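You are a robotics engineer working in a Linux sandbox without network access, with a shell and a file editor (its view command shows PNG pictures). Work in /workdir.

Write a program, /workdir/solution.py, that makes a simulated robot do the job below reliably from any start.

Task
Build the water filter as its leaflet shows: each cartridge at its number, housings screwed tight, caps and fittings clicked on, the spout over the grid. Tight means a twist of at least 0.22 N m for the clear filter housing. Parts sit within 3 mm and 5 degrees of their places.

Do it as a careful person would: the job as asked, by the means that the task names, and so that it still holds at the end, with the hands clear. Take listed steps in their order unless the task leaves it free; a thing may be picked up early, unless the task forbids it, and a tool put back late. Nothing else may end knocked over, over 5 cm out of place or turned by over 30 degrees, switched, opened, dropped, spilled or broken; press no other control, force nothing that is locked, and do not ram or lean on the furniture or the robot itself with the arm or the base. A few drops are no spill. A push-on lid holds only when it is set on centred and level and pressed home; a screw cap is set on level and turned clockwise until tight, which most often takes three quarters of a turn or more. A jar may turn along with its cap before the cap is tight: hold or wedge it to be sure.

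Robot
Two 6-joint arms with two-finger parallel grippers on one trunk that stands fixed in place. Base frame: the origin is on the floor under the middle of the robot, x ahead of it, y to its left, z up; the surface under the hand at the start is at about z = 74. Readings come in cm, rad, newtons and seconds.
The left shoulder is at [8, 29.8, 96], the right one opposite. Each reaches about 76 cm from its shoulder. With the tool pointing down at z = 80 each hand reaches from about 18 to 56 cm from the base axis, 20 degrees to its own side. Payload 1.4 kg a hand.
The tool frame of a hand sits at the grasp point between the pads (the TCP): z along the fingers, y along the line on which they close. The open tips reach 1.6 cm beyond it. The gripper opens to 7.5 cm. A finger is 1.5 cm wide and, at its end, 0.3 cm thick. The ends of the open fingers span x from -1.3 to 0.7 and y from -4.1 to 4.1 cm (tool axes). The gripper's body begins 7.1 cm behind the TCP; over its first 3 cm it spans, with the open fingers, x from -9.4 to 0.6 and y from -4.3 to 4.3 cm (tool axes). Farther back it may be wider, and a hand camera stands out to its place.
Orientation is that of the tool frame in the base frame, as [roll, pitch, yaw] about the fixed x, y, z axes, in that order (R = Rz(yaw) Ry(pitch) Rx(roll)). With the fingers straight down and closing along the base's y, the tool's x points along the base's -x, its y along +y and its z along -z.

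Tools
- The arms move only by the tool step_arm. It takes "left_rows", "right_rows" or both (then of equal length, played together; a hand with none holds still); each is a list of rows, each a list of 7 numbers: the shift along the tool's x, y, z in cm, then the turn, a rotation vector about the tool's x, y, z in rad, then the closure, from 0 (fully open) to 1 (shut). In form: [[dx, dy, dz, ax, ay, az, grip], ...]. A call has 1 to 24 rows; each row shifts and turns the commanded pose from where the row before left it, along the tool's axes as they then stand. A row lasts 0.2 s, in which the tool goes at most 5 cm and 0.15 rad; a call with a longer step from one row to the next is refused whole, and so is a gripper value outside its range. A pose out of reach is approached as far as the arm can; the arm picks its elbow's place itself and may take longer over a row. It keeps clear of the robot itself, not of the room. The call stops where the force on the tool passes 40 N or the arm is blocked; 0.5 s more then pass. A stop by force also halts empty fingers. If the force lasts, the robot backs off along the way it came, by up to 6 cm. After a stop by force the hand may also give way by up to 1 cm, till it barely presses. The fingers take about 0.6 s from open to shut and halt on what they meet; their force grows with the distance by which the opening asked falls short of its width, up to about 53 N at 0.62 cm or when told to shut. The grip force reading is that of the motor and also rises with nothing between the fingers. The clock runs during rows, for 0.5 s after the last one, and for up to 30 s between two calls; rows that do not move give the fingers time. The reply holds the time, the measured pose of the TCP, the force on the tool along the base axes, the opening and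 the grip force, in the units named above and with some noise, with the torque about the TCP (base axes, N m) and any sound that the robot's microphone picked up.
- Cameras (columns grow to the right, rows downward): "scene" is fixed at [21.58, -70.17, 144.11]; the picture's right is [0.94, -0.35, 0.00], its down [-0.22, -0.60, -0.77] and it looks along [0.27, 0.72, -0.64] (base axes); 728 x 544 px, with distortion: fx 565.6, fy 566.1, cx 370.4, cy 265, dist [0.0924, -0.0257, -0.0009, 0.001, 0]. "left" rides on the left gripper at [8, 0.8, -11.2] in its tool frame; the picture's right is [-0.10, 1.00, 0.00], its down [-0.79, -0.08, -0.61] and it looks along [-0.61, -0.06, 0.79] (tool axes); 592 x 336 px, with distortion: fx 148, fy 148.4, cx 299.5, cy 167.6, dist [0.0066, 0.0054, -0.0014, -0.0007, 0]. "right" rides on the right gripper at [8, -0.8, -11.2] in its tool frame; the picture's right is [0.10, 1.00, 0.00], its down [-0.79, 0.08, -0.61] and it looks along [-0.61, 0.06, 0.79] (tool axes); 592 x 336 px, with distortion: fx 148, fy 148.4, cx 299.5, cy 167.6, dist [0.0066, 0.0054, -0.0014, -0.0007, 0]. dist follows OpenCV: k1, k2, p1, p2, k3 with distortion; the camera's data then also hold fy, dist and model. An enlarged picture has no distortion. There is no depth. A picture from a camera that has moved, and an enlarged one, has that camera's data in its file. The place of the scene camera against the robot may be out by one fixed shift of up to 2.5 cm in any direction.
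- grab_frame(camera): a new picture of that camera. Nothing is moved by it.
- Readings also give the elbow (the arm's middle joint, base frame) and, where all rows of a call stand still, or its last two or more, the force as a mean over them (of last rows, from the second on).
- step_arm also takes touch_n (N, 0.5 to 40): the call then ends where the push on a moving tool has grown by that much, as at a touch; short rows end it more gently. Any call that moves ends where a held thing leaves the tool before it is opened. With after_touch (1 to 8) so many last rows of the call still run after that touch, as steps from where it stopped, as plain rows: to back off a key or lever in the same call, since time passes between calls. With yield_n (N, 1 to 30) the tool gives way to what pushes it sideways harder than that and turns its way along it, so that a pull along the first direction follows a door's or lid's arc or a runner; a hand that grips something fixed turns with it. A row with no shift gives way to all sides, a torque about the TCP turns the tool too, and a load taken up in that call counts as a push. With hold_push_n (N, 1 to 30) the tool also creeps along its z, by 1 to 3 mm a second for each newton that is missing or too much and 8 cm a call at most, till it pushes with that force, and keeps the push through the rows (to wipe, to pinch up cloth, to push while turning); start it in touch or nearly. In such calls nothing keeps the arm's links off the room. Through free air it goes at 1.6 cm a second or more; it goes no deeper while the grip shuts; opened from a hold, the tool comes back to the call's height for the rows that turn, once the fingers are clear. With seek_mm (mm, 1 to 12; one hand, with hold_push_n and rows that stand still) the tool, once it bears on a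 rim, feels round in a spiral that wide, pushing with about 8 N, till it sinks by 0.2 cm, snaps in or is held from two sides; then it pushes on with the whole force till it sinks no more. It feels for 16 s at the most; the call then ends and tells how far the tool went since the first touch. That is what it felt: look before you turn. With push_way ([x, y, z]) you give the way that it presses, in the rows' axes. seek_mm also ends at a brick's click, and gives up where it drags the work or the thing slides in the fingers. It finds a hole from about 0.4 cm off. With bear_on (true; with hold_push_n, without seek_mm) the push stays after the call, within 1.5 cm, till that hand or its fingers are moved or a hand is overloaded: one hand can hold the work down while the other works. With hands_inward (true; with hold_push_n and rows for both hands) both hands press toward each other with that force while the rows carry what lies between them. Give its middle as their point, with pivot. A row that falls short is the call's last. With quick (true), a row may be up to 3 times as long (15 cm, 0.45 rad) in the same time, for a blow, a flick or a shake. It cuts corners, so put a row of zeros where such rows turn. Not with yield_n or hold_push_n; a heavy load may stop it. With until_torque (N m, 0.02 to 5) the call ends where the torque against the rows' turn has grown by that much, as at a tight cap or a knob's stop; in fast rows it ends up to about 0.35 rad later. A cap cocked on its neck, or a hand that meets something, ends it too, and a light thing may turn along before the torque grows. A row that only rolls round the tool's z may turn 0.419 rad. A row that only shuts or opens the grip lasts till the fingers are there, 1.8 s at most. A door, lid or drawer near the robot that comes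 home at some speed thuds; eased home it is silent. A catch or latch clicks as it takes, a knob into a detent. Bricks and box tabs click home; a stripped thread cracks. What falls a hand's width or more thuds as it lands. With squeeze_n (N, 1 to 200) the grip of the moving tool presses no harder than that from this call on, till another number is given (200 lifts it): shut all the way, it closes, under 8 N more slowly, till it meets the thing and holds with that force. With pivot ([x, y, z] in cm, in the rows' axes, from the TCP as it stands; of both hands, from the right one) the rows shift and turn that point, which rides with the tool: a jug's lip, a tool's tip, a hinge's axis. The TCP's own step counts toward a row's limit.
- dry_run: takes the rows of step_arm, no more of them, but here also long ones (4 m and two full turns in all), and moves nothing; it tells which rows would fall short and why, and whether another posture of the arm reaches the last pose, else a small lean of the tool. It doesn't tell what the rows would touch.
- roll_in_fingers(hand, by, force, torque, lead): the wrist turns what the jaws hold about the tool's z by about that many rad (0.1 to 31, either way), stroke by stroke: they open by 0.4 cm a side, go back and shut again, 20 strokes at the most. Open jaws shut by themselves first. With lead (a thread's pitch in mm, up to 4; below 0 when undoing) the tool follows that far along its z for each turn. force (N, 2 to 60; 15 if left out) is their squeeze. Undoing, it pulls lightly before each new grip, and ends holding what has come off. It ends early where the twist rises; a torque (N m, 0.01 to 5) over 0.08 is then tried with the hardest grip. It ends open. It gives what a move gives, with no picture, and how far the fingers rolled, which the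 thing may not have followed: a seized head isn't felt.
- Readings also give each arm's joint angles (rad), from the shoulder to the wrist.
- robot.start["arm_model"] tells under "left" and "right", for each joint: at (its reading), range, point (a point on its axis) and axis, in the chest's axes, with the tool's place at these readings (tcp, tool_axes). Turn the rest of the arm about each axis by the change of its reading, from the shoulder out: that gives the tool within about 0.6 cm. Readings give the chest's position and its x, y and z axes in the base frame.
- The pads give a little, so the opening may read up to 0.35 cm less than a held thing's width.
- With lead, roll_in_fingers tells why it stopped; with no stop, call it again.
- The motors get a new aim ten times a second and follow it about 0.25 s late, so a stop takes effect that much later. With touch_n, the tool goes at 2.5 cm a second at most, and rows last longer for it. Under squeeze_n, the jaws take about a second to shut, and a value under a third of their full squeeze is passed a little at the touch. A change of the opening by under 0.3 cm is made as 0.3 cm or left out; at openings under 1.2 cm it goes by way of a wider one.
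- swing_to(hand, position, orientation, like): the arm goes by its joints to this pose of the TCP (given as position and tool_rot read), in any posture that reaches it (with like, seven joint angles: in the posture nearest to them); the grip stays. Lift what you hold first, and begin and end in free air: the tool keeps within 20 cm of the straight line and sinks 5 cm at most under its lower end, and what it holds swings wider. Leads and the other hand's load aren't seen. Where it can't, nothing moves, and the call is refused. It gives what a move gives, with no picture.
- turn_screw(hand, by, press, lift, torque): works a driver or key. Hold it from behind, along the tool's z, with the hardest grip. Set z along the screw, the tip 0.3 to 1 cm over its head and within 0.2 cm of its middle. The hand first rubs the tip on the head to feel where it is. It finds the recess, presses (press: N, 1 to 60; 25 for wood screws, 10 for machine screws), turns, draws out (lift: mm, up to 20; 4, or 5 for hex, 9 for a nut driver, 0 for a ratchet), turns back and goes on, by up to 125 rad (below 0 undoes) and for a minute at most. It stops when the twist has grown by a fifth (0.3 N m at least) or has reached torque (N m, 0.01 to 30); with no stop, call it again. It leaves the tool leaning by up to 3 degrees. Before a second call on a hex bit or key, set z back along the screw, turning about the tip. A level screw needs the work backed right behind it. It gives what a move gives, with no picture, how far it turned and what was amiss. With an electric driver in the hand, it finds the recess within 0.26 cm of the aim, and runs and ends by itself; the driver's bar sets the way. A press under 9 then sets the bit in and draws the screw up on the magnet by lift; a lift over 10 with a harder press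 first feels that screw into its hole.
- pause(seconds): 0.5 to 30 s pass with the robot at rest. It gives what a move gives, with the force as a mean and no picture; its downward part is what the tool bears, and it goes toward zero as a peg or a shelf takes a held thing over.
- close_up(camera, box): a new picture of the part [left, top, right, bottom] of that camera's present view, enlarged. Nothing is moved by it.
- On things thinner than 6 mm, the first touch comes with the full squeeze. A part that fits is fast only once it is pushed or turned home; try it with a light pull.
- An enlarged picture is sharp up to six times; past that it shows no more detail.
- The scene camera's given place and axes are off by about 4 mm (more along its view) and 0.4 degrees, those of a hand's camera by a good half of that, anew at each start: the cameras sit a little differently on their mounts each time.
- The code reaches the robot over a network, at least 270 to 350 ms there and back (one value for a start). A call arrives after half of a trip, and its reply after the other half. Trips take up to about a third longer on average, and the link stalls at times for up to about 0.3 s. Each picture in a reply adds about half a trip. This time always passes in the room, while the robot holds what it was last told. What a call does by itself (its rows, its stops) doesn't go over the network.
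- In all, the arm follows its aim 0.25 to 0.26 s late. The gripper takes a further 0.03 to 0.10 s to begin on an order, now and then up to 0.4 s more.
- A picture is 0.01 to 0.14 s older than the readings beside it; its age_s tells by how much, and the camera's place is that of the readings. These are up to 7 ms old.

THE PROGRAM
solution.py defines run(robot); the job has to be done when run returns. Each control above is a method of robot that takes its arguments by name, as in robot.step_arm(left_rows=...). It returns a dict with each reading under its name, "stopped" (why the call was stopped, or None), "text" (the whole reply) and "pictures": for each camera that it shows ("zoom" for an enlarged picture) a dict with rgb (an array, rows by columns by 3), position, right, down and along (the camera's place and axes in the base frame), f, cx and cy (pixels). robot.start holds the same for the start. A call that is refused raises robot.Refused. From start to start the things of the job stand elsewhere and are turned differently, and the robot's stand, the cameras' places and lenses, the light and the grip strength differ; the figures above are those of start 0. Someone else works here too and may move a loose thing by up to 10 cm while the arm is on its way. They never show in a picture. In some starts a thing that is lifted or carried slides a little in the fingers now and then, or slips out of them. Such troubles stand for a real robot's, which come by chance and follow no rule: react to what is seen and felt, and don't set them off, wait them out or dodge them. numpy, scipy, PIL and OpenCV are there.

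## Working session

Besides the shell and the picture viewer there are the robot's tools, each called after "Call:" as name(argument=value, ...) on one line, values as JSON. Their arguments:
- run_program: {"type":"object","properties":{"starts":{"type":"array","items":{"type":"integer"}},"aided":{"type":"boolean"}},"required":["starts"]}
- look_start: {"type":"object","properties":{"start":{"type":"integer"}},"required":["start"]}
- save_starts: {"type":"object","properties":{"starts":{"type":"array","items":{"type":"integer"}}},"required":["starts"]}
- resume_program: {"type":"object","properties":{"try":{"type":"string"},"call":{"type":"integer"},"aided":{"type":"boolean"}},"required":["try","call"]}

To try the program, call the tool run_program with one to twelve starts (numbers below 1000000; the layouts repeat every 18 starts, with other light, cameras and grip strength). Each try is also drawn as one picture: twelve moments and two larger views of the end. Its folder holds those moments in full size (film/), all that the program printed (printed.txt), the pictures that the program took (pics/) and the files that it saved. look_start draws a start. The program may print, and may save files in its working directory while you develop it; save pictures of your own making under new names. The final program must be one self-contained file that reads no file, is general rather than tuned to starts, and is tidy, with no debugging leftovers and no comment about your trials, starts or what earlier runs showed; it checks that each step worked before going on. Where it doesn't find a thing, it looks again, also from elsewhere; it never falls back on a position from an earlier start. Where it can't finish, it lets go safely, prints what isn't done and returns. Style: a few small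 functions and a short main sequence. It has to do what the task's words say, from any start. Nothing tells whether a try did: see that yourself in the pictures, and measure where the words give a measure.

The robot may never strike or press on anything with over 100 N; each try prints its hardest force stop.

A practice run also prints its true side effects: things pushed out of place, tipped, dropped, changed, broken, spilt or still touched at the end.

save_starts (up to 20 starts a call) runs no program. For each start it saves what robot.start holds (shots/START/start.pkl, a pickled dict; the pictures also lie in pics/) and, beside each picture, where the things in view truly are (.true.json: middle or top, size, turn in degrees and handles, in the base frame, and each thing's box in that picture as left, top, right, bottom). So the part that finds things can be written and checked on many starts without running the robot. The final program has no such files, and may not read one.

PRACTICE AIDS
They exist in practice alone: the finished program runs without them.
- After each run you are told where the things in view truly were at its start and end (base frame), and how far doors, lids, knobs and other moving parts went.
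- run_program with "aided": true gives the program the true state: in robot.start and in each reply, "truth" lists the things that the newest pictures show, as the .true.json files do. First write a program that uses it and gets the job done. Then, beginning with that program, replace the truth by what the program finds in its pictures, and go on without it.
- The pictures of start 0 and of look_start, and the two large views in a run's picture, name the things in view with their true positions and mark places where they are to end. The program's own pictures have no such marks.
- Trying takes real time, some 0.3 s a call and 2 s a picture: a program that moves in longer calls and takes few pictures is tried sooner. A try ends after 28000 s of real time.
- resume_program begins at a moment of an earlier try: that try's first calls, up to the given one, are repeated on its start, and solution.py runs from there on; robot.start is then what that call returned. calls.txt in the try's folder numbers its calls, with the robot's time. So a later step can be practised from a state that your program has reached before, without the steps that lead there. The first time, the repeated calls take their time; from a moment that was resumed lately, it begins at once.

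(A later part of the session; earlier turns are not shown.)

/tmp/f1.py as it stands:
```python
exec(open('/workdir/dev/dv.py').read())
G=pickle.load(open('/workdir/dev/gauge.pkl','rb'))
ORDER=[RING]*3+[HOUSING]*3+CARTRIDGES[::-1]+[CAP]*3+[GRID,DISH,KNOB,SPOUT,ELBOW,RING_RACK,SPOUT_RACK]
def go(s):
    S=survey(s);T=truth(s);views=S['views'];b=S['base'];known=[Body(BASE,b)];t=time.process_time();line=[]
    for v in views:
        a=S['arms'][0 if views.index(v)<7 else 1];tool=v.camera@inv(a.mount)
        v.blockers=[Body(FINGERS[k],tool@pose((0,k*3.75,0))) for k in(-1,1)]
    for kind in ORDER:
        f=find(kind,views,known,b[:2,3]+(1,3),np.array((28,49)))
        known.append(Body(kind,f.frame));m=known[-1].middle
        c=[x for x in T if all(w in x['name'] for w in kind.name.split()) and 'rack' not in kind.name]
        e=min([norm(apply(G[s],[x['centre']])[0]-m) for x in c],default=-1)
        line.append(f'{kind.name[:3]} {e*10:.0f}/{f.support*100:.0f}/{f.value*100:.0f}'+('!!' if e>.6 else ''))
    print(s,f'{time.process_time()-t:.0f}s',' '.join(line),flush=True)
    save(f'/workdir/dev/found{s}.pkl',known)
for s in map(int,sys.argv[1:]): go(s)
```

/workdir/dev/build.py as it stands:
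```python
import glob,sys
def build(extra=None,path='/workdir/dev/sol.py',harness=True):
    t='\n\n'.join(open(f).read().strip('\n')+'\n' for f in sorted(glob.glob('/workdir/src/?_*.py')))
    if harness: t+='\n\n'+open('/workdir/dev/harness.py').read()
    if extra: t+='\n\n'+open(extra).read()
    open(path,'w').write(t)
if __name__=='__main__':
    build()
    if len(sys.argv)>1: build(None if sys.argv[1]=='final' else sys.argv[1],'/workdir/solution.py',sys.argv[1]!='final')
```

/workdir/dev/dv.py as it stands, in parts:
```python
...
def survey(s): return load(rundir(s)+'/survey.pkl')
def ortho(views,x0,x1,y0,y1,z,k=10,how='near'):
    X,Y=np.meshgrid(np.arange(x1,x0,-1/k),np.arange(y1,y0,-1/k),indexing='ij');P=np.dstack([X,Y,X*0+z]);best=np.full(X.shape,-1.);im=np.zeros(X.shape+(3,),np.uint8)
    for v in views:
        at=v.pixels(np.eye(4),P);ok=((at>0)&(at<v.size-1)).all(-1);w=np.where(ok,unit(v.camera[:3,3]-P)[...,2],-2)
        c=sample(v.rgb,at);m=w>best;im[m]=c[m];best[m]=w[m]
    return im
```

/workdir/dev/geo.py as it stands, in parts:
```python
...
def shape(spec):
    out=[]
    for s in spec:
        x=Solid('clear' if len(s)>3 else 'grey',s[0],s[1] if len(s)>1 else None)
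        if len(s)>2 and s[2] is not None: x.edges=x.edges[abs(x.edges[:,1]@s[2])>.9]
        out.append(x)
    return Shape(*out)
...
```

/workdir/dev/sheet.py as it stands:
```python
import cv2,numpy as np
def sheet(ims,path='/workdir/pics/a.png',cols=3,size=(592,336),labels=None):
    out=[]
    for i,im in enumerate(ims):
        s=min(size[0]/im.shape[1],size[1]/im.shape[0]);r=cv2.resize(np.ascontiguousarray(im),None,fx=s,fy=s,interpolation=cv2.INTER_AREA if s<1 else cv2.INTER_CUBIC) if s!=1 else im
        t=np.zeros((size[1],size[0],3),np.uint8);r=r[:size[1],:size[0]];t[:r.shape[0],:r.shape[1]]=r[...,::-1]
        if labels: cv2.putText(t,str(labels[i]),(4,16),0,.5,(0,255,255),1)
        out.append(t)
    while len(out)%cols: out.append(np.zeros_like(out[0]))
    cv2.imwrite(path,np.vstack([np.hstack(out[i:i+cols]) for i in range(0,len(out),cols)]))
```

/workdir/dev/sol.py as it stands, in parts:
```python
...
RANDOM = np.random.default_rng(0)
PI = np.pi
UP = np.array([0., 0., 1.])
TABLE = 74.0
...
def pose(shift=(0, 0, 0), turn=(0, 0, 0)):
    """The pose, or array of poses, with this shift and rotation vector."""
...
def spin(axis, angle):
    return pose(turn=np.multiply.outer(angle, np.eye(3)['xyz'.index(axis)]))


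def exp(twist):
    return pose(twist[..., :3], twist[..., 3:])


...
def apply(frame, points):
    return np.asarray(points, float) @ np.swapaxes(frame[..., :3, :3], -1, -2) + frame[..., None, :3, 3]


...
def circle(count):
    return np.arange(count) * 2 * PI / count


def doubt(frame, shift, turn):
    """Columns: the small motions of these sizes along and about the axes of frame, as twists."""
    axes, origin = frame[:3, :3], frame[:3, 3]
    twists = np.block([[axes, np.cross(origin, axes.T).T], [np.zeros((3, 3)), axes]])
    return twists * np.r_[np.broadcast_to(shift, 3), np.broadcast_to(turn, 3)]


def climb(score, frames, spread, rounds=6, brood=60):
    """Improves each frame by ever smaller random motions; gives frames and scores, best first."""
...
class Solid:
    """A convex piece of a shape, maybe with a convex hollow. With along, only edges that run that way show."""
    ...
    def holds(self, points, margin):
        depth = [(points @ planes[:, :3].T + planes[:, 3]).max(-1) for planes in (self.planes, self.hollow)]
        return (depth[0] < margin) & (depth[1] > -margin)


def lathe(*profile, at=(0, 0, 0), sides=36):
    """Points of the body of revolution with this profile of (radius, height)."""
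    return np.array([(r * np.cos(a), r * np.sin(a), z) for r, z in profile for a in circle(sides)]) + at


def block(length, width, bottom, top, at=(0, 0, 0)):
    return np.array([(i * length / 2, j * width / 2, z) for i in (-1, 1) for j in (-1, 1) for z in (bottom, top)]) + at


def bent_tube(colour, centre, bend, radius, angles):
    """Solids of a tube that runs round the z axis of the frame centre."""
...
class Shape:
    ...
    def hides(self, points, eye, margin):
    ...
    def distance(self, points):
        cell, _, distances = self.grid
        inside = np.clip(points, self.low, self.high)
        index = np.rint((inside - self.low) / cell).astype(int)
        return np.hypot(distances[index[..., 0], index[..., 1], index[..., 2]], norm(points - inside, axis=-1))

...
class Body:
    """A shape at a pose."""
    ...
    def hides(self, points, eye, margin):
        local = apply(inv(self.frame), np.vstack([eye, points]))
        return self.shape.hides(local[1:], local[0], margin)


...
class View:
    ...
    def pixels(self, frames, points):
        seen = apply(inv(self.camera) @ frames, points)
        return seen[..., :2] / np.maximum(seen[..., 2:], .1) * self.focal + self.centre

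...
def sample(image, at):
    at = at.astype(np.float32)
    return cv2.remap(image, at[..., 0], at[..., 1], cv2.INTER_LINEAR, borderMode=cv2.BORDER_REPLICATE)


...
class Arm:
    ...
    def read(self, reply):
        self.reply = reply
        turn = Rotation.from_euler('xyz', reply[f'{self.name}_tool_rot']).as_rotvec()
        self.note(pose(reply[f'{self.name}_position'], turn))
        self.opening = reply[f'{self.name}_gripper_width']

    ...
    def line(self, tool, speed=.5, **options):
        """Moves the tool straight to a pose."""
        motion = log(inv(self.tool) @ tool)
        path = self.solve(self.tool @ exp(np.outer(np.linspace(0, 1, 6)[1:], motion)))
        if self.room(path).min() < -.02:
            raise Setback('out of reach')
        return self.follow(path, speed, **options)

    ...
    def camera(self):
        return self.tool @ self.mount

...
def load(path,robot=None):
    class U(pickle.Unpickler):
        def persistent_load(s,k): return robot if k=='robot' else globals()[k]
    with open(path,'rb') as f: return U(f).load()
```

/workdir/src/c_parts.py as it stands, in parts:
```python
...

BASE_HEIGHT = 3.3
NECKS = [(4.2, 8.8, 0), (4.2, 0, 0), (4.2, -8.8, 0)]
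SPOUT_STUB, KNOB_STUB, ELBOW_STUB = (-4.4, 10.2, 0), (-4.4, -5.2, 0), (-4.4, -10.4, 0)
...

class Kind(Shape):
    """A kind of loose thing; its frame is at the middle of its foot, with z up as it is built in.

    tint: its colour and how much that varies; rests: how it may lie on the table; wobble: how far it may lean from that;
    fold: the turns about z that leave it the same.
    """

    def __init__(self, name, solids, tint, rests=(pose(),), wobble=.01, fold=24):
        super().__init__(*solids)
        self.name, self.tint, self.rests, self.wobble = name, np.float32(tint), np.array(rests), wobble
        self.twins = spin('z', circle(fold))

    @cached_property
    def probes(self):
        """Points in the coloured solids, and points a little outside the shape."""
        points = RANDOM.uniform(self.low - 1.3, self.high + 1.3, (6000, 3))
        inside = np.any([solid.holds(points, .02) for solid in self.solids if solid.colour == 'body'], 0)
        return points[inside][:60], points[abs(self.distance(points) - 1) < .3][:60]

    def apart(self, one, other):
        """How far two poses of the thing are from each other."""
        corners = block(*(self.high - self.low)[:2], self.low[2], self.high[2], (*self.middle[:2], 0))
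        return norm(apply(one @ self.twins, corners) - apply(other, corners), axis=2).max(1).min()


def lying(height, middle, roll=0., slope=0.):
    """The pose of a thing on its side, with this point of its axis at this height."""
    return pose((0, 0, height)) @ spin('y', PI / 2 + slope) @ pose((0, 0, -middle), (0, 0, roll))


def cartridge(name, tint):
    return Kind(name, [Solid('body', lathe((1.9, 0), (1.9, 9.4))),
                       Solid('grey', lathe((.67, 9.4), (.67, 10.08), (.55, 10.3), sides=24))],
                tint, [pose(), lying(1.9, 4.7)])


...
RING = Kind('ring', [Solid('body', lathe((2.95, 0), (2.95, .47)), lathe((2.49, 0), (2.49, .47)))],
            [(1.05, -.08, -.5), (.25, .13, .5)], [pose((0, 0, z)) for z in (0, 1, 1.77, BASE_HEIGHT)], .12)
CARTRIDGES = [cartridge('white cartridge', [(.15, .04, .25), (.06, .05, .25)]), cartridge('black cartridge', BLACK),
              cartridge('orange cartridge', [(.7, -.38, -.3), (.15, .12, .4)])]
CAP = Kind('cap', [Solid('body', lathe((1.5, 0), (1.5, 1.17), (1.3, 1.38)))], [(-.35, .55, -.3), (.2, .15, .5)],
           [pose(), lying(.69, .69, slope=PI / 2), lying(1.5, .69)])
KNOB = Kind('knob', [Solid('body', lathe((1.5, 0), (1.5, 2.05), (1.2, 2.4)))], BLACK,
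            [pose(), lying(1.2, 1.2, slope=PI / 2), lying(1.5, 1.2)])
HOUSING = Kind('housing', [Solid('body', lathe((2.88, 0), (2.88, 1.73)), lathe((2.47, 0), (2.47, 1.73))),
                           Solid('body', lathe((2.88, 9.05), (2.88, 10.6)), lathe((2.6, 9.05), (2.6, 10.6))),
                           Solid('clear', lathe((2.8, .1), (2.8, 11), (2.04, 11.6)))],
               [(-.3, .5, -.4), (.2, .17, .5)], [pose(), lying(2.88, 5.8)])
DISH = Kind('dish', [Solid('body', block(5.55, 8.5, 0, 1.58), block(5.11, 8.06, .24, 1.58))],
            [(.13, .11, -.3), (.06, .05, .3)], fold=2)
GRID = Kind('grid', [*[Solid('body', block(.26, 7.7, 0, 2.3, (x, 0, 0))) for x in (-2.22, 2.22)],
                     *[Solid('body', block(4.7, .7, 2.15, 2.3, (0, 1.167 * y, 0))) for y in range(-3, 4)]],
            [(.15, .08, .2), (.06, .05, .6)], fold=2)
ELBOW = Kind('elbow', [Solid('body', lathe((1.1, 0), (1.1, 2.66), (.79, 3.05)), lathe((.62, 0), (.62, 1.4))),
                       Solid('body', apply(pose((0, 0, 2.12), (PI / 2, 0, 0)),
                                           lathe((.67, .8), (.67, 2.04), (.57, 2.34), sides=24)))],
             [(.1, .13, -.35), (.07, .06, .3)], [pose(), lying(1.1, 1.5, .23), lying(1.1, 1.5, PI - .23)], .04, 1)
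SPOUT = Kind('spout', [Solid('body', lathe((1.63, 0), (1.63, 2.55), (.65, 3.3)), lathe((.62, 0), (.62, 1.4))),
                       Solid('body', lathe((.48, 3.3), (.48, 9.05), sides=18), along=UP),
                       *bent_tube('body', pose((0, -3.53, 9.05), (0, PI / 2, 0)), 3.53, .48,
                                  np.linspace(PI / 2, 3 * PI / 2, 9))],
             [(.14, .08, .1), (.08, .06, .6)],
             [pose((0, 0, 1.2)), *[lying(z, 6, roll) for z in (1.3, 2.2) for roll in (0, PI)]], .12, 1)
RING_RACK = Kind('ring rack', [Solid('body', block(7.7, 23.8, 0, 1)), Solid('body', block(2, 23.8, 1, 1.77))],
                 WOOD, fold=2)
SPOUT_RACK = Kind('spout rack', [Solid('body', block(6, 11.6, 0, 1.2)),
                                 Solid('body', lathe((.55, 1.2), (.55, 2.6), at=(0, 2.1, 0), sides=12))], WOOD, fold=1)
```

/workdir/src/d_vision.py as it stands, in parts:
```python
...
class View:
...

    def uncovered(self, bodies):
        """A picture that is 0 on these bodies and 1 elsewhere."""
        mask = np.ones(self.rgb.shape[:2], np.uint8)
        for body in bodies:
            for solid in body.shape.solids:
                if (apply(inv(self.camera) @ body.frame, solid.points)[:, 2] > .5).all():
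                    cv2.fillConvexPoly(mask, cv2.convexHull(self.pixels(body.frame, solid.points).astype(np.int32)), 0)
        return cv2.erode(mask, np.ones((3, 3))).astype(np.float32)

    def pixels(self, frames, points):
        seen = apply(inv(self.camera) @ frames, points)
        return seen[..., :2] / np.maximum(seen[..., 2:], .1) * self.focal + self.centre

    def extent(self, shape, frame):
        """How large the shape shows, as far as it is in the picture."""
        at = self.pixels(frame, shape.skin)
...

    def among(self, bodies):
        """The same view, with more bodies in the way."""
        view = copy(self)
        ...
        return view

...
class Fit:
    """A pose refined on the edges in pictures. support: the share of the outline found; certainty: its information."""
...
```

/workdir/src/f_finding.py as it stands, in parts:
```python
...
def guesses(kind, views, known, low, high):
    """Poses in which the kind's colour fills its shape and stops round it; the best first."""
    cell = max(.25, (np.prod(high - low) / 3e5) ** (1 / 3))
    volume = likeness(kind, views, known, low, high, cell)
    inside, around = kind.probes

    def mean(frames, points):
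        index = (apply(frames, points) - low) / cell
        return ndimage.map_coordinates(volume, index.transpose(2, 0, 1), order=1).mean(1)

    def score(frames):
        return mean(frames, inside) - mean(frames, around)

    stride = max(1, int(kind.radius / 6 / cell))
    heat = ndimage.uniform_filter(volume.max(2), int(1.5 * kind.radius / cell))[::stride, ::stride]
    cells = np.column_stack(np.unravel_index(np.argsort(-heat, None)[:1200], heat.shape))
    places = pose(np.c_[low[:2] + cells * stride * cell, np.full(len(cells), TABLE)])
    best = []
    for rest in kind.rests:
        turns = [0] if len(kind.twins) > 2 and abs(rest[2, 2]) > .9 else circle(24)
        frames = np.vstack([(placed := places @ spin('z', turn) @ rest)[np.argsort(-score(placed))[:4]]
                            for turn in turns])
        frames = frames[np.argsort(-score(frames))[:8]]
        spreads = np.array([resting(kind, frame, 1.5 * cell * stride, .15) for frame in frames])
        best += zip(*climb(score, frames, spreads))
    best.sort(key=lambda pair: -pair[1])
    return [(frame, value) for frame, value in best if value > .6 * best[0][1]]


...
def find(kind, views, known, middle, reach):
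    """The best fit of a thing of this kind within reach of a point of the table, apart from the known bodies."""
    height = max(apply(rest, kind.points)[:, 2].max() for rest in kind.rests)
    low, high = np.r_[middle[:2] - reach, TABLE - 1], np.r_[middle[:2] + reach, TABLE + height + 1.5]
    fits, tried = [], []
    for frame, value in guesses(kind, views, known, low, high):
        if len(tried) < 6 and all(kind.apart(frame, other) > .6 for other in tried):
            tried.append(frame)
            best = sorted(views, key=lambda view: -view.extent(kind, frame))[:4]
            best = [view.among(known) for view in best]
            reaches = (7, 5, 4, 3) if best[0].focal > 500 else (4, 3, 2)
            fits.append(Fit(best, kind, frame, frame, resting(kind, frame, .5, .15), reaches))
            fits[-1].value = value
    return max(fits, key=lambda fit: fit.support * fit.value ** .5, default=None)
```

```bash
cd /workdir; cat >> src/c_parts.py <<'E'
LEAFLET = Kind('leaflet', [Solid('body', apply(spin('y', .41), block(.3, 43, 0, 30)))], [(.16, .04, .25), (.06, .05, .3)],
               fold=1)
LEAFLET.probes = [apply(spin('y', .41), points) for points in (
    [(0, y, z) for y in np.linspace(-21, 21, 15) for z in (.5, 3, 6, 10)],
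    [(0, y, z) for y in (-23, 23) for z in range(1, 11)] + [(-1.5, y, -.6) for y in range(-20, 21, 2)])]
E
python - <<'E'
p='/workdir/src/f_finding.py';t=open(p).read()
t=t.replace('''    def mean(frames, points):
        index = (apply(frames, points) - low) / cell
        return ndimage.map_coordinates(volume, index.transpose(2, 0, 1), order=1).mean(1)

    def score(frames):
        return mean(frames, inside) - mean(frames, around)
''','''    def values(frames, points):
        return ndimage.map_coordinates(volume, ((apply(frames, points) - low) / cell).transpose(2, 0, 1), order=1)

    def score(frames):
        return values(frames, inside).mean(1) - 2.5 * (values(frames, around) ** 2.5).mean(1)
''').replace("TABLE + height + 1.5]","TABLE + min(height, 13) + 1.5]")
t=t.replace("if value > .6 * best[0][1]]","if value > max(.6 * best[0][1], .03)]")
open(p,'w').write(t)
p='/tmp/f1.py';t=open(p).read()
t=t.replace("ORDER=[RING]*3","ORDER=[LEAFLET]+[RING]*3").replace("np.array((28,49)))","np.array((28,49)))\n        if f is None: line.append(kind.name+' NONE');continue")
open(p,'w').write(t)
E
cat > /tmp/f2.py <<'E'
exec(open('/workdir/dev/dv.py').read())
ims=[]
for s in map(int,sys.argv[1:]):
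    S=survey(s);b=S['base'];known=load(f'/workdir/dev/found{s}.pkl');x,y=b[:2,3];k=7.5
    im=ortho(S['views'],x-28,x+30,y-52,y+52,75,k=k)
    for body in known:
        P=apply(body.frame,body.shape.edges[::3,0] if body.shape is not SPOUT else body.shape.edges[:,0]);P=P[P[:,2]<(81 if body.shape is HOUSING and abs(body.frame[2,2])<.5 else 75.5 if body.shape in CARTRIDGES+[HOUSING,LEAFLET] else 90)]
        for p in P: im[int(np.clip((x+30-p[0])*k,0,im.shape[0]-1)),int(np.clip((y+52-p[1])*k,0,im.shape[1]-1))]=(255,0,255)
        p=body.frame[:3,3];cv2.circle(im,(int((y+52-p[1])*k),int((x+30-p[0])*k)),2,(255,255,0),-1)
    ims.append(im)
sheet(ims,cols=2,size=(780,435),labels=sys.argv[1:])
E
(python /tmp/f1.py 3 9 10 11 12 > /tmp/a1.txt &  python /tmp/f1.py 13 14 15 16 17 > /tmp/a2.txt; wait); cat /tmp/a1.txt /tmp/a2.txt
```

```text
3 16s lea -10/75/63 rin 6/59/36!! rin 4/60/36 rin 2/57/36 hou 5/54/37 hou 2/47/35 hou 2/56/20 ora 2/85/41 bla 7/50/47!! whi 2/81/49 cap 2/72/61 cap 1/68/61 cap 4/63/45 gri 4/69/41 dis 12/37/44!! kno 2/69/43 spo 7/43/51!! elb -10/43/47 rin -10/12/22 spo -10/44/33
9 16s lea -10/94/63 rin 2/76/37 rin 2/71/37 rin 2/69/36 hou 8/51/41!! hou 6/37/43!! hou 10/42/33!! ora 1/51/41 bla 2/60/51 whi 2/51/54 cap 2/60/62 cap 2/54/59 cap 3/61/50 gri 3/78/45 dis 6/46/40!! kno 2/66/44 spo 3/53/51 elb -10/46/52 rin -10/20/21 spo -10/59/32
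10 15s lea -10/82/63 rin 5/68/37 rin 6/68/35 rin 5/60/33 hou 4/58/38 hou 4/59/30 hou 1/53/21 ora 3/56/38 bla 2/68/45 whi 1/71/43 cap 2/76/64 cap 3/86/58 cap 2/81/60 gri 7/58/42!! dis 6/38/42 kno 2/57/49 spo 59/46/38!! elb -10/61/54 rin -10/21/22 spo -10/44/38
11 16s lea -10/65/66 rin 3/63/39 rin 4/56/40 rin 8/53/39!! hou 3/53/37 hou 3/49/26 hou 3/48/23 ora 3/69/41 bla 2/64/51 whi 1/59/53 cap 4/79/63 cap 1/62/62 cap 3/74/61 gri 4/71/37 dis 8/37/42!! kno 2/78/50 spo 5/48/52 elb -10/51/50 rin -10/18/23 spo -10/29/25
12 15s lea -10/76/67 rin 3/64/33 rin 5/59/33 rin 3/49/33 hou 3/71/40 hou 3/53/21 hou 5/48/32 ora 7/40/39!! bla 5/43/51 whi 2/85/52 cap 2/67/63 cap 4/45/70 cap 1/77/63 gri 4/55/38 dis 17/16/44!! kno 2/65/51 spo 9/47/42!! elb -10/36/47 rin -10/19/24 spo -10/24/27
13 16s lea -10/79/65 rin 4/68/36 rin 2/66/39 rin 2/64/34 hou 10/40/30!! hou 11/43/25!! hou 4/43/22 ora 3/54/44 bla 3/53/51 whi 3/58/57 cap 2/73/70 cap 3/65/69 cap 2/62/68 gri 2/63/37 dis 7/57/45!! kno 2/80/56 spo 3/49/49 elb -10/55/56 rin -10/21/25 spo -10/28/29
14 16s lea -10/72/66 rin 6/75/35 rin 4/71/37 rin 3/70/37 hou 3/52/20 hou 4/44/23 hou 1/45/20 ora 3/70/42 bla 1/76/50 whi 2/77/50 cap 3/72/67 cap 3/71/65 cap 1/68/65 gri 2/76/40 dis 5/50/43 kno 1/83/51 spo 3/54/47 elb -10/51/47 rin -10/18/25 spo -10/37/31
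15 15s lea -10/69/50 rin 1/73/36 rin 2/69/34 rin 4/70/33 hou 7/45/34!! hou 8/45/34!! hou 3/46/31 ora 1/81/29 bla 2/65/37 whi 635/40/36!! cap 2/60/64 cap 2/76/59 cap 3/76/60 gri 248/37/30!! dis 8/33/35!! kno 4/71/43 spo 2/55/44 elb -10/44/49 rin -10/58/21 spo -10/17/30
16 17s lea -10/69/67 rin 3/66/34 rin 2/64/36 rin 3/63/33 hou 7/49/36!! hou 3/43/22 hou 2/36/29 ora 4/29/41 bla 4/55/48 whi 2/52/52 cap 1/66/65 cap 2/72/63 cap 2/63/62 gri 5/74/38 dis 8/35/43!! kno 2/81/50 spo 6/45/48 elb -10/54/54 rin -10/18/23 spo -10/27/33
17 16s lea -10/60/64 rin 2/55/37 rin 8/54/36!! rin 3/50/36 hou 2/53/20 hou 2/45/20 hou 3/49/17 ora 3/41/46 bla 3/82/47 whi 2/81/54 cap 4/68/66 cap 3/75/60 cap 2/68/62 gri 6/53/41 dis 13/32/46!! kno 4/68/47 spo 3/43/48 elb -10/44/47 rin -10/19/25 spo -10/30/42
```

```bash
cd /workdir; python /tmp/f2.py 10 15 12 13
```

```text
(no output)
```

View /workdir/pics/a.png

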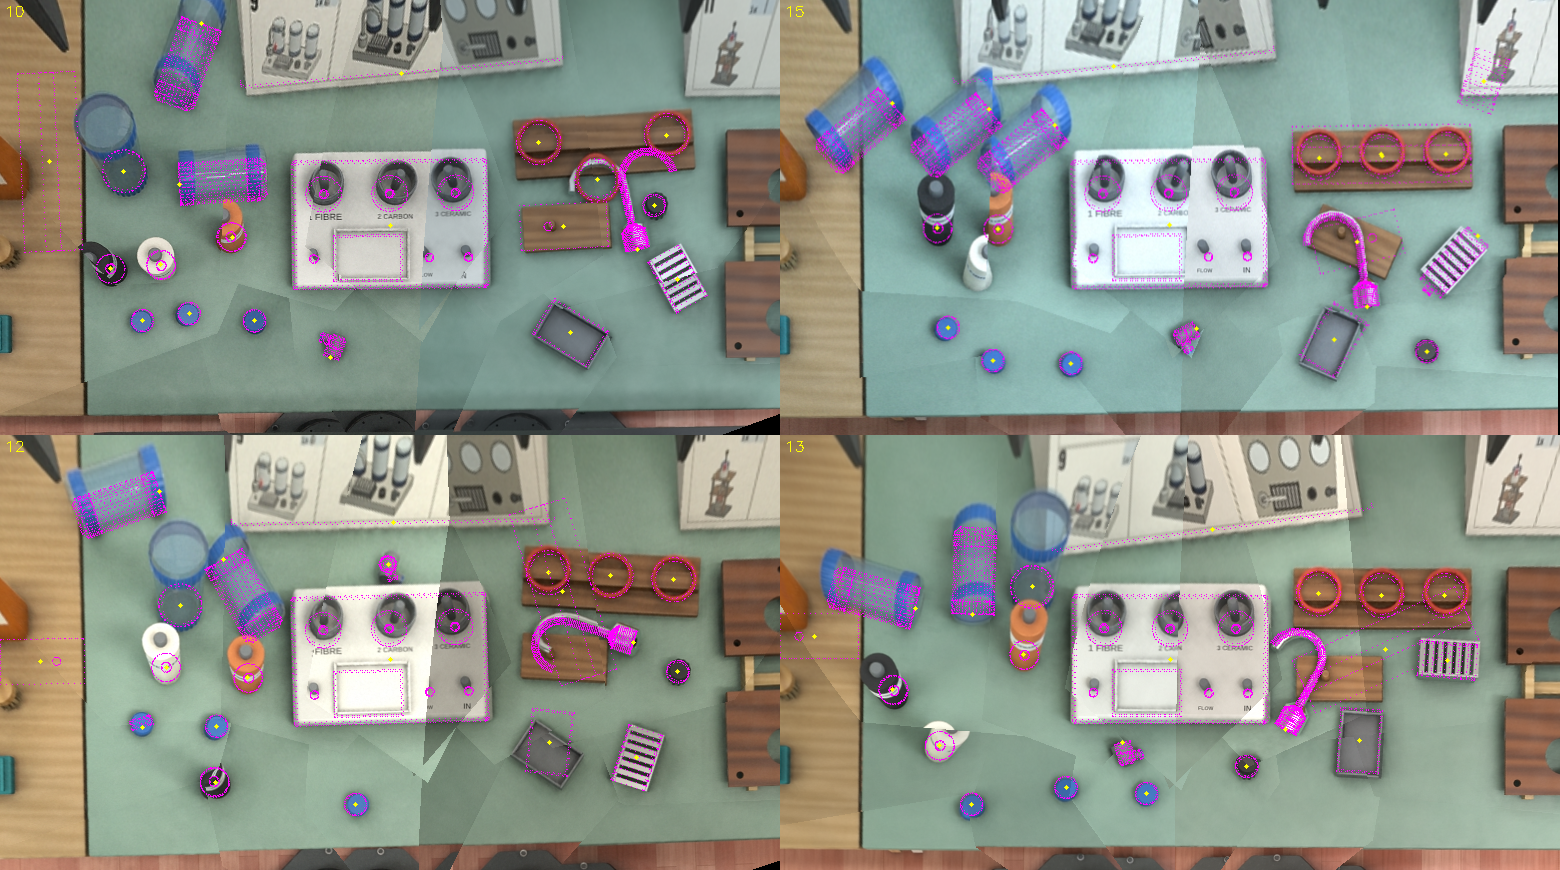

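```bash
cd /workdir; python - <<'E'
p='/workdir/src/c_parts.py';t=open(p).read()
a=t.index('    @cached_property\n    def probes');b=t.index('    def apart')
t=t[:a]+'''    @cached_property
    def probes(self):
        """For each rest: points in the coloured solids, and points a little beside the shape."""
        points = RANDOM.uniform(self.low, self.high, (5000, 3))
        inside = points[np.any([solid.holds(points, .02) for solid in self.solids if solid.colour == 'body'], 0)]
        probes = []
        for rest in self.rests:
            beside = RANDOM.choice(self.edges[:, 0], 1500) + RANDOM.choice(lathe((.8, 0)), 1500) @ rest[:3, :3]
            plumb = beside[:, None] + np.outer(np.arange(-12, 12, .25), rest[2, :3])
            probes.append((inside[:60], beside[self.distance(plumb).min(1) > .6][:60]))
        return probes

'''+t[b:]
t=t[:t.index('LEAFLET.probes')]+'''LEAFLET.probes = [[apply(spin('y', .41), points) for points in (
    [(0, y, z) for y in np.linspace(-21, 21, 15) for z in (.5, 3, 6, 10)],
    [(0, y, z) for y in (-23, 23) for z in range(1, 11)] + [(-1.5, y, -.6) for y in range(-20, 21, 2)])]]
'''
open(p,'w').write(t)
p='/workdir/src/f_finding.py';t=open(p).read()
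t=t.replace("    inside, around = kind.probes\n","").replace("for rest in kind.rests:\n        turns","for rest, (inside, beside) in zip(kind.rests, kind.probes):\n        turns")
t=t.replace("values(frames, inside).mean(1) - 2.5 * (values(frames, around) ** 2.5).mean(1)","(values(frames, inside) ** 1.5).mean(1) - 1.5 * (values(frames, beside) ** 1.5).mean(1)")
open(p,'w').write(t)
p='/tmp/f1.py';t=open(p).read()
a=t.index('ORDER=');b=t.index('def go')
t=t[:a]+"ORDER=[LEAFLET,CARTRIDGES[2],RING_RACK,SPOUT_RACK]+[HOUSING]*3+[CAP]*3+[CARTRIDGES[1],CARTRIDGES[0],GRID,DISH,KNOB,SPOUT,ELBOW]+[RING]*3\n"+t[b:]
t=t.replace("b[:2,3]+(1,3),np.array((28,49))","b[:2,3]+(1,3),np.array((27,47))").replace("e>.6","e>1").replace("{e*10:.0f}/","{'' if e<0 else round(e*10)}/")
open(p,'w').write(t)
E
cat > /tmp/t1.py <<'E'
exec(open('/workdir/dev/dv.py').read())
R=[]
for s in (3,9,10,11,14,15,17):
    S=survey(s);row=[]
    for P in([(4,-28,-2.3),(9.5,-28,-2.3)],[(-3,-24,-2.2)],[(0,45,-3.3),(-10,44,-3.3)],[(4,-46,-2)]):
        c=[]
        for v in S['views']:
            at=v.pixels(S['base'],P);ok=((at>0)&(at<v.size-1)).all(1);c+=list(sample(v.tints,at[None])[0][ok])
        row+=list(np.median(c,0))
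    print(np.round(row,2))
E
python /tmp/t1.py; (python /tmp/f1.py 3 9 10 11 12 > /tmp/a1.txt &  python /tmp/f1.py 13 14 15 16 17 > /tmp/a2.txt; wait); cat /tmp/a1.txt /tmp/a2.txt
```

```text
[ 0.4  -0.16 -0.31  0.41 -0.2  -0.17  0.34 -0.21 -0.08  0.48 -0.14 -0.38]
[ 0.2  -0.07 -0.17  0.39 -0.18 -0.16  0.33 -0.21 -0.06  0.48 -0.12 -0.46]
[ 0.23 -0.01 -0.52  0.41 -0.19 -0.22  0.34 -0.21 -0.11  0.47 -0.12 -0.49]
[ 0.45 -0.14 -0.37  0.01 -0.01 -0.21  0.33 -0.2  -0.04  0.5  -0.14 -0.57]
[ 0.16 -0.03 -0.51  0.41 -0.23 -0.22  0.34 -0.21 -0.06  0.49 -0.14 -0.57]
[ 0.21 -0.16 -0.29  0.41 -0.19 -0.38  0.27 -0.2   0.18  0.44 -0.08 -0.74]
[ 0.37 -0.18 -0.27  0.43 -0.21 -0.24  0.36 -0.21 -0.06  0.5  -0.19 -0.44]
3 18s lea /68/50 ora 1/85/17 rin /55/18 spo /40/22 hou 7/53/30 hou 7/55/26 hou 1/57/11 cap 2/72/53 cap 7/62/52 cap 4/65/34 bla 309/11/26!! whi 767/31/47!! gri 3/49/40 dis 3/51/46 kno 2/69/30 spo 5/45/36 elb /43/34 rin 33/26/3!! rin 48/12/5!! ring NONE
9 16s lea /94/51 ora 6/51/19 rin /70/17 spo /61/23 hou 2/66/27 hou 3/46/31 hou 2/45/24 cap 3/60/52 cap 3/58/51 cap 2/64/37 bla 8/34/32 whi 4/48/29 gri 2/79/44 dis 7/50/43 kno 3/64/33 spo 261/5/18!! elb /65/41 ring NONE ring NONE ring NONE
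10 18s lea /83/52 ora 1/77/16 rin /23/17 spo /33/15 hou 2/60/29 hou 5/58/21 hou 175/12/15!! cap 2/85/53 cap 180/33/9!! cap 233/22/4!! bla 11/35/21!! whi 763/34/45!! gri 3/70/41 dis 2/52/43 kno 2/55/37 spo 11/42/32!! elb /47/43 rin 5/69/35 rin 7/65/11 rin 5/47/11
11 18s lea /61/56 ora 2/59/16 rin /47/30 spo /53/25 hou 4/54/23 hou 206/14/17!! hou 6/51/18 cap 4/56/56 cap 152/34/8!! cap 175/32/8!! bla 3/64/31 whi 765/36/52!! gri 4/69/31 dis 2/58/44 kno 2/79/37 spo 5/41/35 elb /43/39 ring NONE ring NONE ring NONE
12 17s lea /78/55 ora 2/76/16 rin /58/29 spo /45/39 hou 4/71/22 hou 6/45/21 hou 187/11/18!! cap 6/57/59 cap 5/37/20 cap 2/83/14 bla 3/69/31 whi 2/56/27 gri 4/50/36 dis 4/47/42 kno 2/62/41 spo 9/52/37 elb /53/32 ring NONE ring NONE ring NONE
13 18s lea /75/54 ora 4/44/19 rin /22/23 spo /35/18 hou 8/51/22 hou 10/44/21 hou 362/7/13!! cap 2/65/65 cap 3/67/59 cap 6/44/15 bla 3/49/27 whi 2/61/31 gri 2/75/38 dis 3/62/41 kno 2/81/46 spo 9/41/31 elb /57/42 rin 2/64/35 rin 2/66/28 rin 5/74/13
14 17s lea /70/54 ora 1/63/17 rin /66/27 spo /59/38 hou 6/55/16 hou 203/14/20!! hou 246/7/12!! cap 7/93/19 cap 9/27/20 cap 4/39/8 bla 8/48/27 whi 667/39/40!! gri 2/79/34 dis 3/51/45 kno 1/83/42 spo 3/47/34 elb /51/38 ring NONE ring NONE ring NONE
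15 17s lea /69/38 ora 1/67/9 rin /67/21 spo /62/19 hou 5/45/18 hou 2/46/19 hou 8/45/17 cap 2/61/60 cap 1/77/49 cap 3/76/53 bla 37/20/18!! whi 736/45/40!! gri 4/72/42 dis 2/61/28 kno 2/78/30 spo 8/54/31 elb /52/35 ring NONE ring NONE ring NONE
16 17s lea /61/54 ora 1/45/16 rin /45/31 spo /75/41 hou 7/44/25 hou 5/45/20 hou 238/12/14!! cap 1/65/60 cap 14/31/15!! cap 251/34/13!! bla 5/45/29 whi 672/42/42!! gri 1/81/38 dis 3/51/43 kno 2/81/39 spo 9/40/40 elb /56/42 ring NONE ring NONE ring NONE
17 18s lea /58/51 ora 1/85/23 rin /20/21 spo /30/14 hou 2/39/10 hou 233/17/13!! hou 294/10/14!! cap 1/65/54 cap 167/24/9!! cap 323/19/9!! bla 9/35/22 whi 712/32/48!! gri 5/60/42 dis 4/50/45 kno 4/67/35 spo 59/19/22!! elb /27/11 rin 3/55/34 rin 2/54/20 rin 6/53/14
```

```bash
cd /workdir; python - <<'E'
import re
p='/workdir/src/c_parts.py';t=open(p).read()
a=t.index('    @cached_property\n    def probes');b=t.index('    def apart')
t=t[:a]+'''    @cached_property
    def probes(self):
        """Points in the solids of the thing's own colour, and points a little outside its shape."""
        points = RANDOM.uniform(self.low - 1.3, self.high + 1.3, (6000, 3))
        inside = np.any([solid.holds(points, .02) for solid in self.solids if solid.colour == self.colour], 0)
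        return points[inside][:60], points[abs(self.distance(points) - 1) < .3][:60]

    def likeness(self, tints):
        middle, spread = np.float32(COLOURS[self.colour])
        return np.exp(-(((tints - middle) / spread) ** 2).sum(-1) / 2)

'''+t[b:]
t=t[:t.index('LEAFLET.probes')]+'''LEAFLET.probes = [apply(spin('y', .41), points) for points in (
    [(0, y, z) for y in np.linspace(-21, 21, 15) for z in (.5, 3, 6, 10)],
    [(0, y, z) for y in (-23, 23) for z in range(1, 11)] + [(-1.5, y, -.6) for y in range(-20, 21, 2)])]
'''
a=t.index('class Kind');b=t.index('    @cached_property\n    def probes')
t=t[:a]+'''class Kind(Shape):
    """A kind of loose thing; its frame is at the middle of its foot, with z up as it is built in.

    rests: how it may lie on the table; wobble: how far it may lean from that; fold: the turns about z that leave it
    the same.
    """

    def __init__(self, name, solids, rests=(pose(),), wobble=.01, fold=24):
        super().__init__(*solids)
        self.name, self.colour, self.rests, self.wobble = name, solids[0].colour, np.array(rests), wobble
        self.twins = spin('z', circle(fold))

'''+t[b:]
a=t.index('def cartridge');b=t.index('LEAFLET.probes')
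t=t[:a]+'''def cartridge(colour):
    return Kind(f'{colour} cartridge', [Solid(colour, lathe((1.9, 0), (1.9, 9.4))),
                                        Solid('grey', lathe((.67, 9.4), (.67, 10.08), (.55, 10.3), sides=24))],
                [pose(), lying(1.9, 4.7)])


RING = Kind('ring', [Solid('red', lathe((2.95, 0), (2.95, .47)), lathe((2.49, 0), (2.49, .47)))],
            [pose((0, 0, z)) for z in (0, 1.77, BASE_HEIGHT)], .12)
CARTRIDGES = [cartridge(colour) for colour in ('white', 'black', 'orange')]
CAP = Kind('cap', [Solid('blue', lathe((1.5, 0), (1.5, 1.17), (1.3, 1.38)))], [pose(), lying(1.5, .69)])
KNOB = Kind('knob', [Solid('black', lathe((1.5, 0), (1.5, 2.05), (1.2, 2.4)))], [pose(), lying(1.5, 1.2)])
HOUSING = Kind('housing', [Solid('blue', lathe((2.88, 0), (2.88, 1.73)), lathe((2.47, 0), (2.47, 1.73))),
                           Solid('blue', lathe((2.88, 9.05), (2.88, 10.6)), lathe((2.6, 9.05), (2.6, 10.6))),
                           Solid('clear', lathe((2.8, .1), (2.8, 11), (2.04, 11.6)))], [pose(), lying(2.88, 5.8)])
DISH = Kind('dish', [Solid('grey', block(5.55, 8.5, 0, 1.58), block(5.11, 8.06, .24, 1.58))], fold=2)
GRID = Kind('grid', [*[Solid('steel', block(.26, 7.7, 0, 2.3, (x, 0, 0))) for x in (-2.22, 2.22)],
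                     *[Solid('steel', block(4.7, .7, 2.15, 2.3, (0, 1.167 * y, 0))) for y in range(-3, 4)]], fold=2)
ELBOW = Kind('elbow', [Solid('grey', lathe((1.1, 0), (1.1, 2.66), (.79, 3.05)), lathe((.62, 0), (.62, 1.4))),
                       Solid('grey', apply(pose((0, 0, 2.12), (PI / 2, 0, 0)),
                                           lathe((.67, .8), (.67, 2.04), (.57, 2.34), sides=24)))],
             [pose(), lying(1.1, 1.5, .23), lying(1.1, 1.5, PI - .23)], .04, 1)
SPOUT = Kind('spout', [Solid('steel', lathe((1.63, 0), (1.63, 2.55), (.65, 3.3)), lathe((.62, 0), (.62, 1.4))),
                       Solid('steel', lathe((.48, 3.3), (.48, 9.05), sides=18), along=UP),
                       *bent_tube('steel', pose((0, -3.53, 9.05), (0, PI / 2, 0)), 3.53, .48,
                                  np.linspace(PI / 2, 3 * PI / 2, 9))],
             [pose((0, 0, 1.2)), *[lying(z, 6, roll) for z in (1.3, 2.2) for roll in (0, PI)]], .12, 1)
RING_RACK = Kind('ring rack', [Solid('wood', block(7.7, 23.8, 0, 1)), Solid('wood', block(2, 23.8, 1, 1.77))], fold=2)
SPOUT_RACK = Kind('spout rack', [Solid('wood', block(6, 11.6, 0, 1.2)),
                                 Solid('wood', lathe((.55, 1.2), (.55, 2.6), at=(0, 2.1, 0), sides=12))], fold=1)
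LEAFLET = Kind('leaflet', [Solid('white', apply(spin('y', .41), block(.3, 43, 0, 30)))], fold=1)
'''+t[b:]
t=t.replace("BASE_HEIGHT = 3.3\n","""COLOURS = {  # tints and how much they vary
    'red': [(1.05, -.08, -.5), (.25, .13, .5)], 'orange': [(.7, -.38, -.3), (.15, .12, .4)],
    'blue': [(-.33, .53, -.35), (.2, .16, .5)], 'wood': [(.43, -.19, -.28), (.09, .07, .3)],
    'white': [(.155, .04, .25), (.06, .05, .25)], 'steel': [(.145, .08, .15), (.07, .06, .6)],
    'grey': [(.12, .115, -.35), (.06, .055, .3)], 'black': [(.13, .09, -1.1), (.1, .08, .45)]}
BASE_HEIGHT = 3.3
""").replace("'dark'","'black'")
open(p,'w').write(t)

p='/workdir/src/d_vision.py';t=open(p).read()
a=t.index('    def uncovered');b=t.index('    def pixels')
t=t[:a]+'''    def colouring(self, kind, known):
        """Two planes: how much each pixel has the kind's colour, and 0 where known bodies hide or resemble it."""
        free = np.zeros(self.rgb.shape[:2], np.uint8)
        free[1:-1, 1:-1] = 1
        for body in [*self.blockers, *known]:
            for solid in body.shape.solids:
                counts = body in self.blockers or np.ptp(solid.points[:, 2]) > 5 or kind.resembles(solid.colour)
                if counts and (apply(inv(self.camera) @ body.frame, solid.points)[:, 2] > .5).all():
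                    cv2.fillConvexPoly(free, cv2.convexHull(self.pixels(body.frame, solid.points).astype(np.int32)), 0)
        free = cv2.erode(free, np.ones((3, 3))).astype(np.float32)
        return np.dstack([kind.likeness(self.tints) * free, free])

'''+t[b:]
open(p,'w').write(t)
p='/workdir/src/c_parts.py';t=open(p).read()
t=t.replace('''    def apart''','''    def resembles(self, colour):
        return colour in COLOURS and self.likeness(COLOURS[colour][0]) > .02

    def apart''')
open(p,'w').write(t)
E
cat > src/f_finding.py <<'E'
# ---------------------------------------------------------------- finding things

def resting(kind, frame, shift, turn):
    """The twists by which a thing that rests on something may be off this pose."""
    upright = inv(frame) @ pose(apply(frame, [kind.middle])[0])
    return doubt(upright, (shift, shift, .1 + 4 * kind.wobble), (kind.wobble, kind.wobble, turn))


def guesses(kind, colourings, low, high):
    """Poses in which the kind's colour, as all views see it, fills its shape and fades round it."""
    cell = max(.25, (np.prod(high - low) / 3e5) ** (1 / 3))
    grid = np.stack(np.meshgrid(*(np.arange(a, b, cell) for a, b in zip(low, high)), indexing='ij'), -1)
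    total = sum(sample(colouring, view.pixels(np.eye(4), grid.reshape(len(grid), -1, 3)))
                for view, colouring in colourings.items())
    volume = (total[..., 0] / (total[..., 1] + .5)).reshape(grid.shape[:3])

    def score(frames):
        inside, around = (ndimage.map_coordinates(volume, (apply(frames, points) - low).T / cell, order=1)
                          for points in kind.probes)
        return inside.mean(0) - 2 * (around ** 2.5).mean(0)

    stride = max(1, int(kind.radius / 6 / cell))
    heat = ndimage.uniform_filter(volume.max(2), int(1.5 * kind.radius / cell))[::stride, ::stride]
    places = grid[::stride, ::stride, 0].reshape(-1, 3)[np.argsort(-heat, None)[:1200]]
    places[:, 2] = TABLE
    found = []
    for rest in kind.rests:
        turns = [0] if len(kind.twins) > 2 and abs(rest[2, 2]) > .9 else circle(24)
        frames = (pose(places)[:, None] @ spin('z', turns) @ rest).reshape(-1, 4, 4)
        frames = distinct(kind, frames[np.argsort(-score(frames))[:300]], kind.radius / 3, 14)
        found += zip(*climb(score, frames, np.array([resting(kind, f, cell * stride, .1) for f in frames]), 4, 30))
    return distinct(kind, [frame for frame, _ in sorted(found, key=lambda pair: -pair[1])], .5, 30)


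def distinct(kind, frames, gap, count):
    """The first of these poses that are at least gap apart."""
    frames, chosen = np.array(frames), []
    while len(frames) and len(chosen) < count:
        chosen.append(frames[0])
        frames = frames[kind.apart(frames[0], frames) > gap]
    return np.array(chosen)


def overlap(kind, frame, colourings):
    """How well the thing's silhouette at this pose covers the patch of its colour, from 0 to 1."""
    body, both, either = Body(kind, frame), 0, 1
    points = apply(frame, np.random.default_rng(0).uniform(kind.low - 1, kind.high + 1, (400, 3)))
    for view in best_views(kind, frame, colourings):
        eye = view.camera[:3, 3]
        inside, near = (body.hides(2 * points - eye, eye, margin) for margin in (0, 1))
        like, free = sample(colourings[view], view.pixels(np.eye(4), points[None]))[0].T
        both += like @ inside
        either += (.2 + .8 * free) @ inside + like @ (near & ~inside)
    return both / either


def best_views(kind, frame, views):
    return sorted(views, key=lambda view: -view.extent(kind, frame))[:4]


def find(kind, views, known, middle, reach):
    """The best fit of a thing of this kind within reach of a point of the table, apart from the known bodies."""
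    height = min(apply(kind.rests, kind.points)[..., 2].max(), 13)
    colourings = {view: view.colouring(kind, known) for view in views}
    frames = guesses(kind, colourings, np.r_[middle - reach, TABLE - 1], np.r_[middle + reach, TABLE + height + 1.5])
    fits = []
    for frame in sorted(frames, key=lambda frame: -overlap(kind, frame, colourings))[:6]:
        chosen = [view.among(known) for view in best_views(kind, frame, views)]
        fit = Fit(chosen, kind, frame, frame, resting(kind, frame, .5, .15), (7, 5, 4, 3)[2 * (chosen[0].focal < 400):])
        fit.overlap = overlap(kind, fit.frame, colourings)
        fits.append(fit)
    return max(fits, key=lambda fit: fit.support * fit.overlap)
E
python - <<'E'
p='/workdir/src/c_parts.py';t=open(p).read()
a=t.index('    def apart');b=t.index('def lying')
t=t[:a]+'''    def apart(self, one, others):
        """How far poses of the thing are from one pose."""
        marks = [(0, 0, 0), (0, 0, self.high[2] + self.high[0]), (0, self.low[1] * (len(self.twins) < 3), 0)]
        return norm(apply(one @ self.twins[:2], marks) - apply(others, marks)[..., None, :, :], axis=-1).max(-1).min(-1)


'''+t[b:]
open(p,'w').write(t)
E
sed -i 's/f.value/f.overlap/' /tmp/f1.py;  (python /tmp/f1.py 3 9 10 11 12 > /tmp/a1.txt &  python /tmp/f1.py 13 14 15 16 17 > /tmp/a2.txt; wait); cat /tmp/a1.txt /tmp/a2.txt
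```

```text
3 20s lea /73/45 ora 1/86/41 rin /30/38 spo /36/56 hou 8/50/43 hou 7/52/35 hou 2/59/24 cap 3/75/70 cap 2/74/68 cap 3/66/54 bla 2/85/64 whi 748/45/60!! gri 3/58/49 dis 2/57/67 kno 1/56/44 spo 7/46/55 elb /47/45 rin 7/45/7 rin 748/17/3!! rin 749/19/3!!
9 18s lea /94/47 ora 4/56/41 rin /35/37 spo /28/56 hou 3/67/44 hou 3/48/51 hou 2/48/32 cap 2/65/65 cap 3/66/56 cap 3/60/58 bla 2/60/57 whi 2/53/59 gri 3/75/63 dis 5/59/68 kno 6/63/46 spo 3/47/63 elb /49/46 rin 9/45/24 rin 769/18/2!! rin 244/16/2!!
10 18s lea /84/47 ora 1/73/40 rin /46/41 spo /52/79 hou 3/64/54 hou 3/55/32 hou 190/15/24!! cap 2/87/66 cap 177/28/20!! cap 232/33/20!! bla 1/77/61 whi 782/43/62!! gri 3/75/61 dis 3/60/68 kno 4/45/50 spo 4/53/47 elb /59/56 rin 6/55/40 rin 4/45/20 rin 309/16/4!!
11 19s lea /65/49 ora 2/70/40 rin /37/49 spo /59/57 hou 5/54/45 hou 3/53/30 hou 241/15/27!! cap 3/65/53 cap 150/31/20!! cap 227/33/22!! bla 2/66/59 whi 2/61/61 gri 4/72/52 dis 1/58/63 kno 2/83/51 spo 2/46/59 elb /47/52 rin 279/21/4!! rin 714/9/3!! rin 482/13/4!!
12 24s lea /76/53 ora 2/64/41 rin /41/41 spo /41/60 hou 4/73/46 hou 4/46/35 hou 157/17/28!! cap 2/59/71 cap 10/63/28!! cap 219/35/19!! bla 3/70/60 whi 2/86/60 gri 2/57/53 dis 3/47/63 kno 2/52/51 spo 7/48/47 elb /55/51 rin 12/44/21!! rin 374/23/7!! rin 386/17/6!!
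13 20s lea /79/54 ora 3/59/43 rin /53/42 spo /74/56 hou 9/49/38 hou 2/46/33 hou 3/45/20 cap 3/75/71 cap 2/71/72 cap 2/66/70 bla 3/54/58 whi 2/64/65 gri 5/62/61 dis 3/58/68 kno 3/49/59 spo 5/47/59 elb /52/55 rin 337/10/5!! rin 720/22/4!! rin 427/12/4!!
14 19s lea /63/51 ora 2/65/42 rin /40/38 spo /50/69 hou 3/55/26 hou 3/56/24 hou 206/14/32!! cap 2/72/72 cap 4/82/46 cap 133/23/14!! bla 1/76/60 whi 2/78/57 gri 2/80/54 dis 2/66/69 kno 3/54/54 spo 4/54/54 elb /59/50 rin 37/34/9!! rin 32/29/6!! rin 351/21/6!!
15 20s lea /74/42 ora 1/82/26 rin /55/50 spo /30/50 hou 3/54/40 hou 4/51/33 hou 8/51/31 cap 3/78/68 cap 5/69/66 cap 1/80/61 bla 2/67/38 whi 709/46/60!! gri 3/64/65 dis 2/61/61 kno 3/77/51 spo 5/50/48 elb /48/53 rin 359/19/6!! rin 360/22/4!! rin 359/21/5!!
16 20s lea /59/54 ora 2/53/42 rin /46/44 spo /47/71 hou 7/43/41 hou 5/38/38 hou 7/43/22 cap 2/74/67 cap 1/65/65 cap 2/56/48 bla 2/57/57 whi 676/42/63!! gri 1/80/52 dis 1/60/68 kno 2/86/51 spo 2/49/48 elb /44/57 rin 354/23/8!! rin 371/24/5!! rin 357/19/6!!
17 23s lea /50/51 ora 1/87/44 rin /12/48 spo /28/61 hou 3/55/21 hou 2/53/22 hou 1/47/22 cap 4/75/71 cap 1/76/69 cap 1/68/69 bla 10/51/54 whi 2/82/63 gri 6/63/54 dis 4/54/66 kno 4/57/48 spo 3/49/52 elb /43/46 rin 3/58/49 rin 3/57/51 rin 3/54/46
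```

```bash
cd /workdir; sed -i 's/COLOURS\[colour\]\[0\]) > .02/COLOURS[colour][0]) > .1/' src/c_parts.py; sed -i 's/+ like @ (near & ~inside)/+ 2.5 * like @ (near \& ~inside)/' src/f_finding.py; sed -i 's/\[HOUSING\]\*3+\[CAP\]\*3/[CAP]*3+[HOUSING]*3/' /tmp/f1.py;  (python /tmp/f1.py 3 9 10 11 12 0 1 2 4 > /tmp/a1.txt &  python /tmp/f1.py 13 14 15 16 17 5 6 7 8 > /tmp/a2.txt; wait); cat /tmp/a1.txt /tmp/a2.txt | python -c "
import sys,re,numpy as np,collections
D=collections.defaultdict(list)
for l in sys.stdin:
    w=l.split();bad=[]
    for i,(n,v) in enumerate(zip(w[2::2],w[3::2])):
        e,s,o=v.strip('!').split('/');D[n+('R' if i in(2,3) else '')].append((float(e or 'nan'),int(s),int(o)))
        if '!' in v: bad.append(n+' '+v)
    if bad: print(w[0],bad)
for k,v in D.items(): print(k,np.median(v,0),np.min(v,0))
"
```

```text
15 ['whi 709/46/52!!']
5 ['whi 699/46/52!!']
7 ['hou 12/48/25!!']
8 ['whi 703/40/57!!']
lea [nan 61. 46.] [nan 50. 36.]
ora [ 2. 70. 41.] [ 1. 53. 26.]
rinR [nan 40. 43.] [nan 26. 37.]
spoR [nan 47. 55.] [nan 24. 41.]
cap [ 3. 75. 66.] [ 1. 56. 38.]
hou [ 4. 49. 28.] [ 2. 32. 13.]
bla [ 3. 73. 56.] [ 1. 51. 37.]
whi [ 5. 64. 54.] [ 2. 40. 51.]
gri [ 3. 64. 45.] [ 2. 61. 35.]
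dis [ 3. 60. 66.] [ 1. 50. 39.]
kno [ 3. 68. 47.] [ 1. 54. 27.]
spo [ 4. 49. 43.] [ 2. 45. 26.]
elb [nan 52. 50.] [nan 39. 41.]
rin [ 3. 65. 44.] [ 1. 53. 25.]Traceback (most recent call last):
  File "/tmp/f1.py", line 1, in <module>
    exec(open('/workdir/dev/dv.py').read())
    ~~~~^^^^^^^^^^^^^^^^^^^^^^^^^^^^^^^^^^^
  File "<string>", line 6, in <module>
NameError: name 'np' is not defined
```

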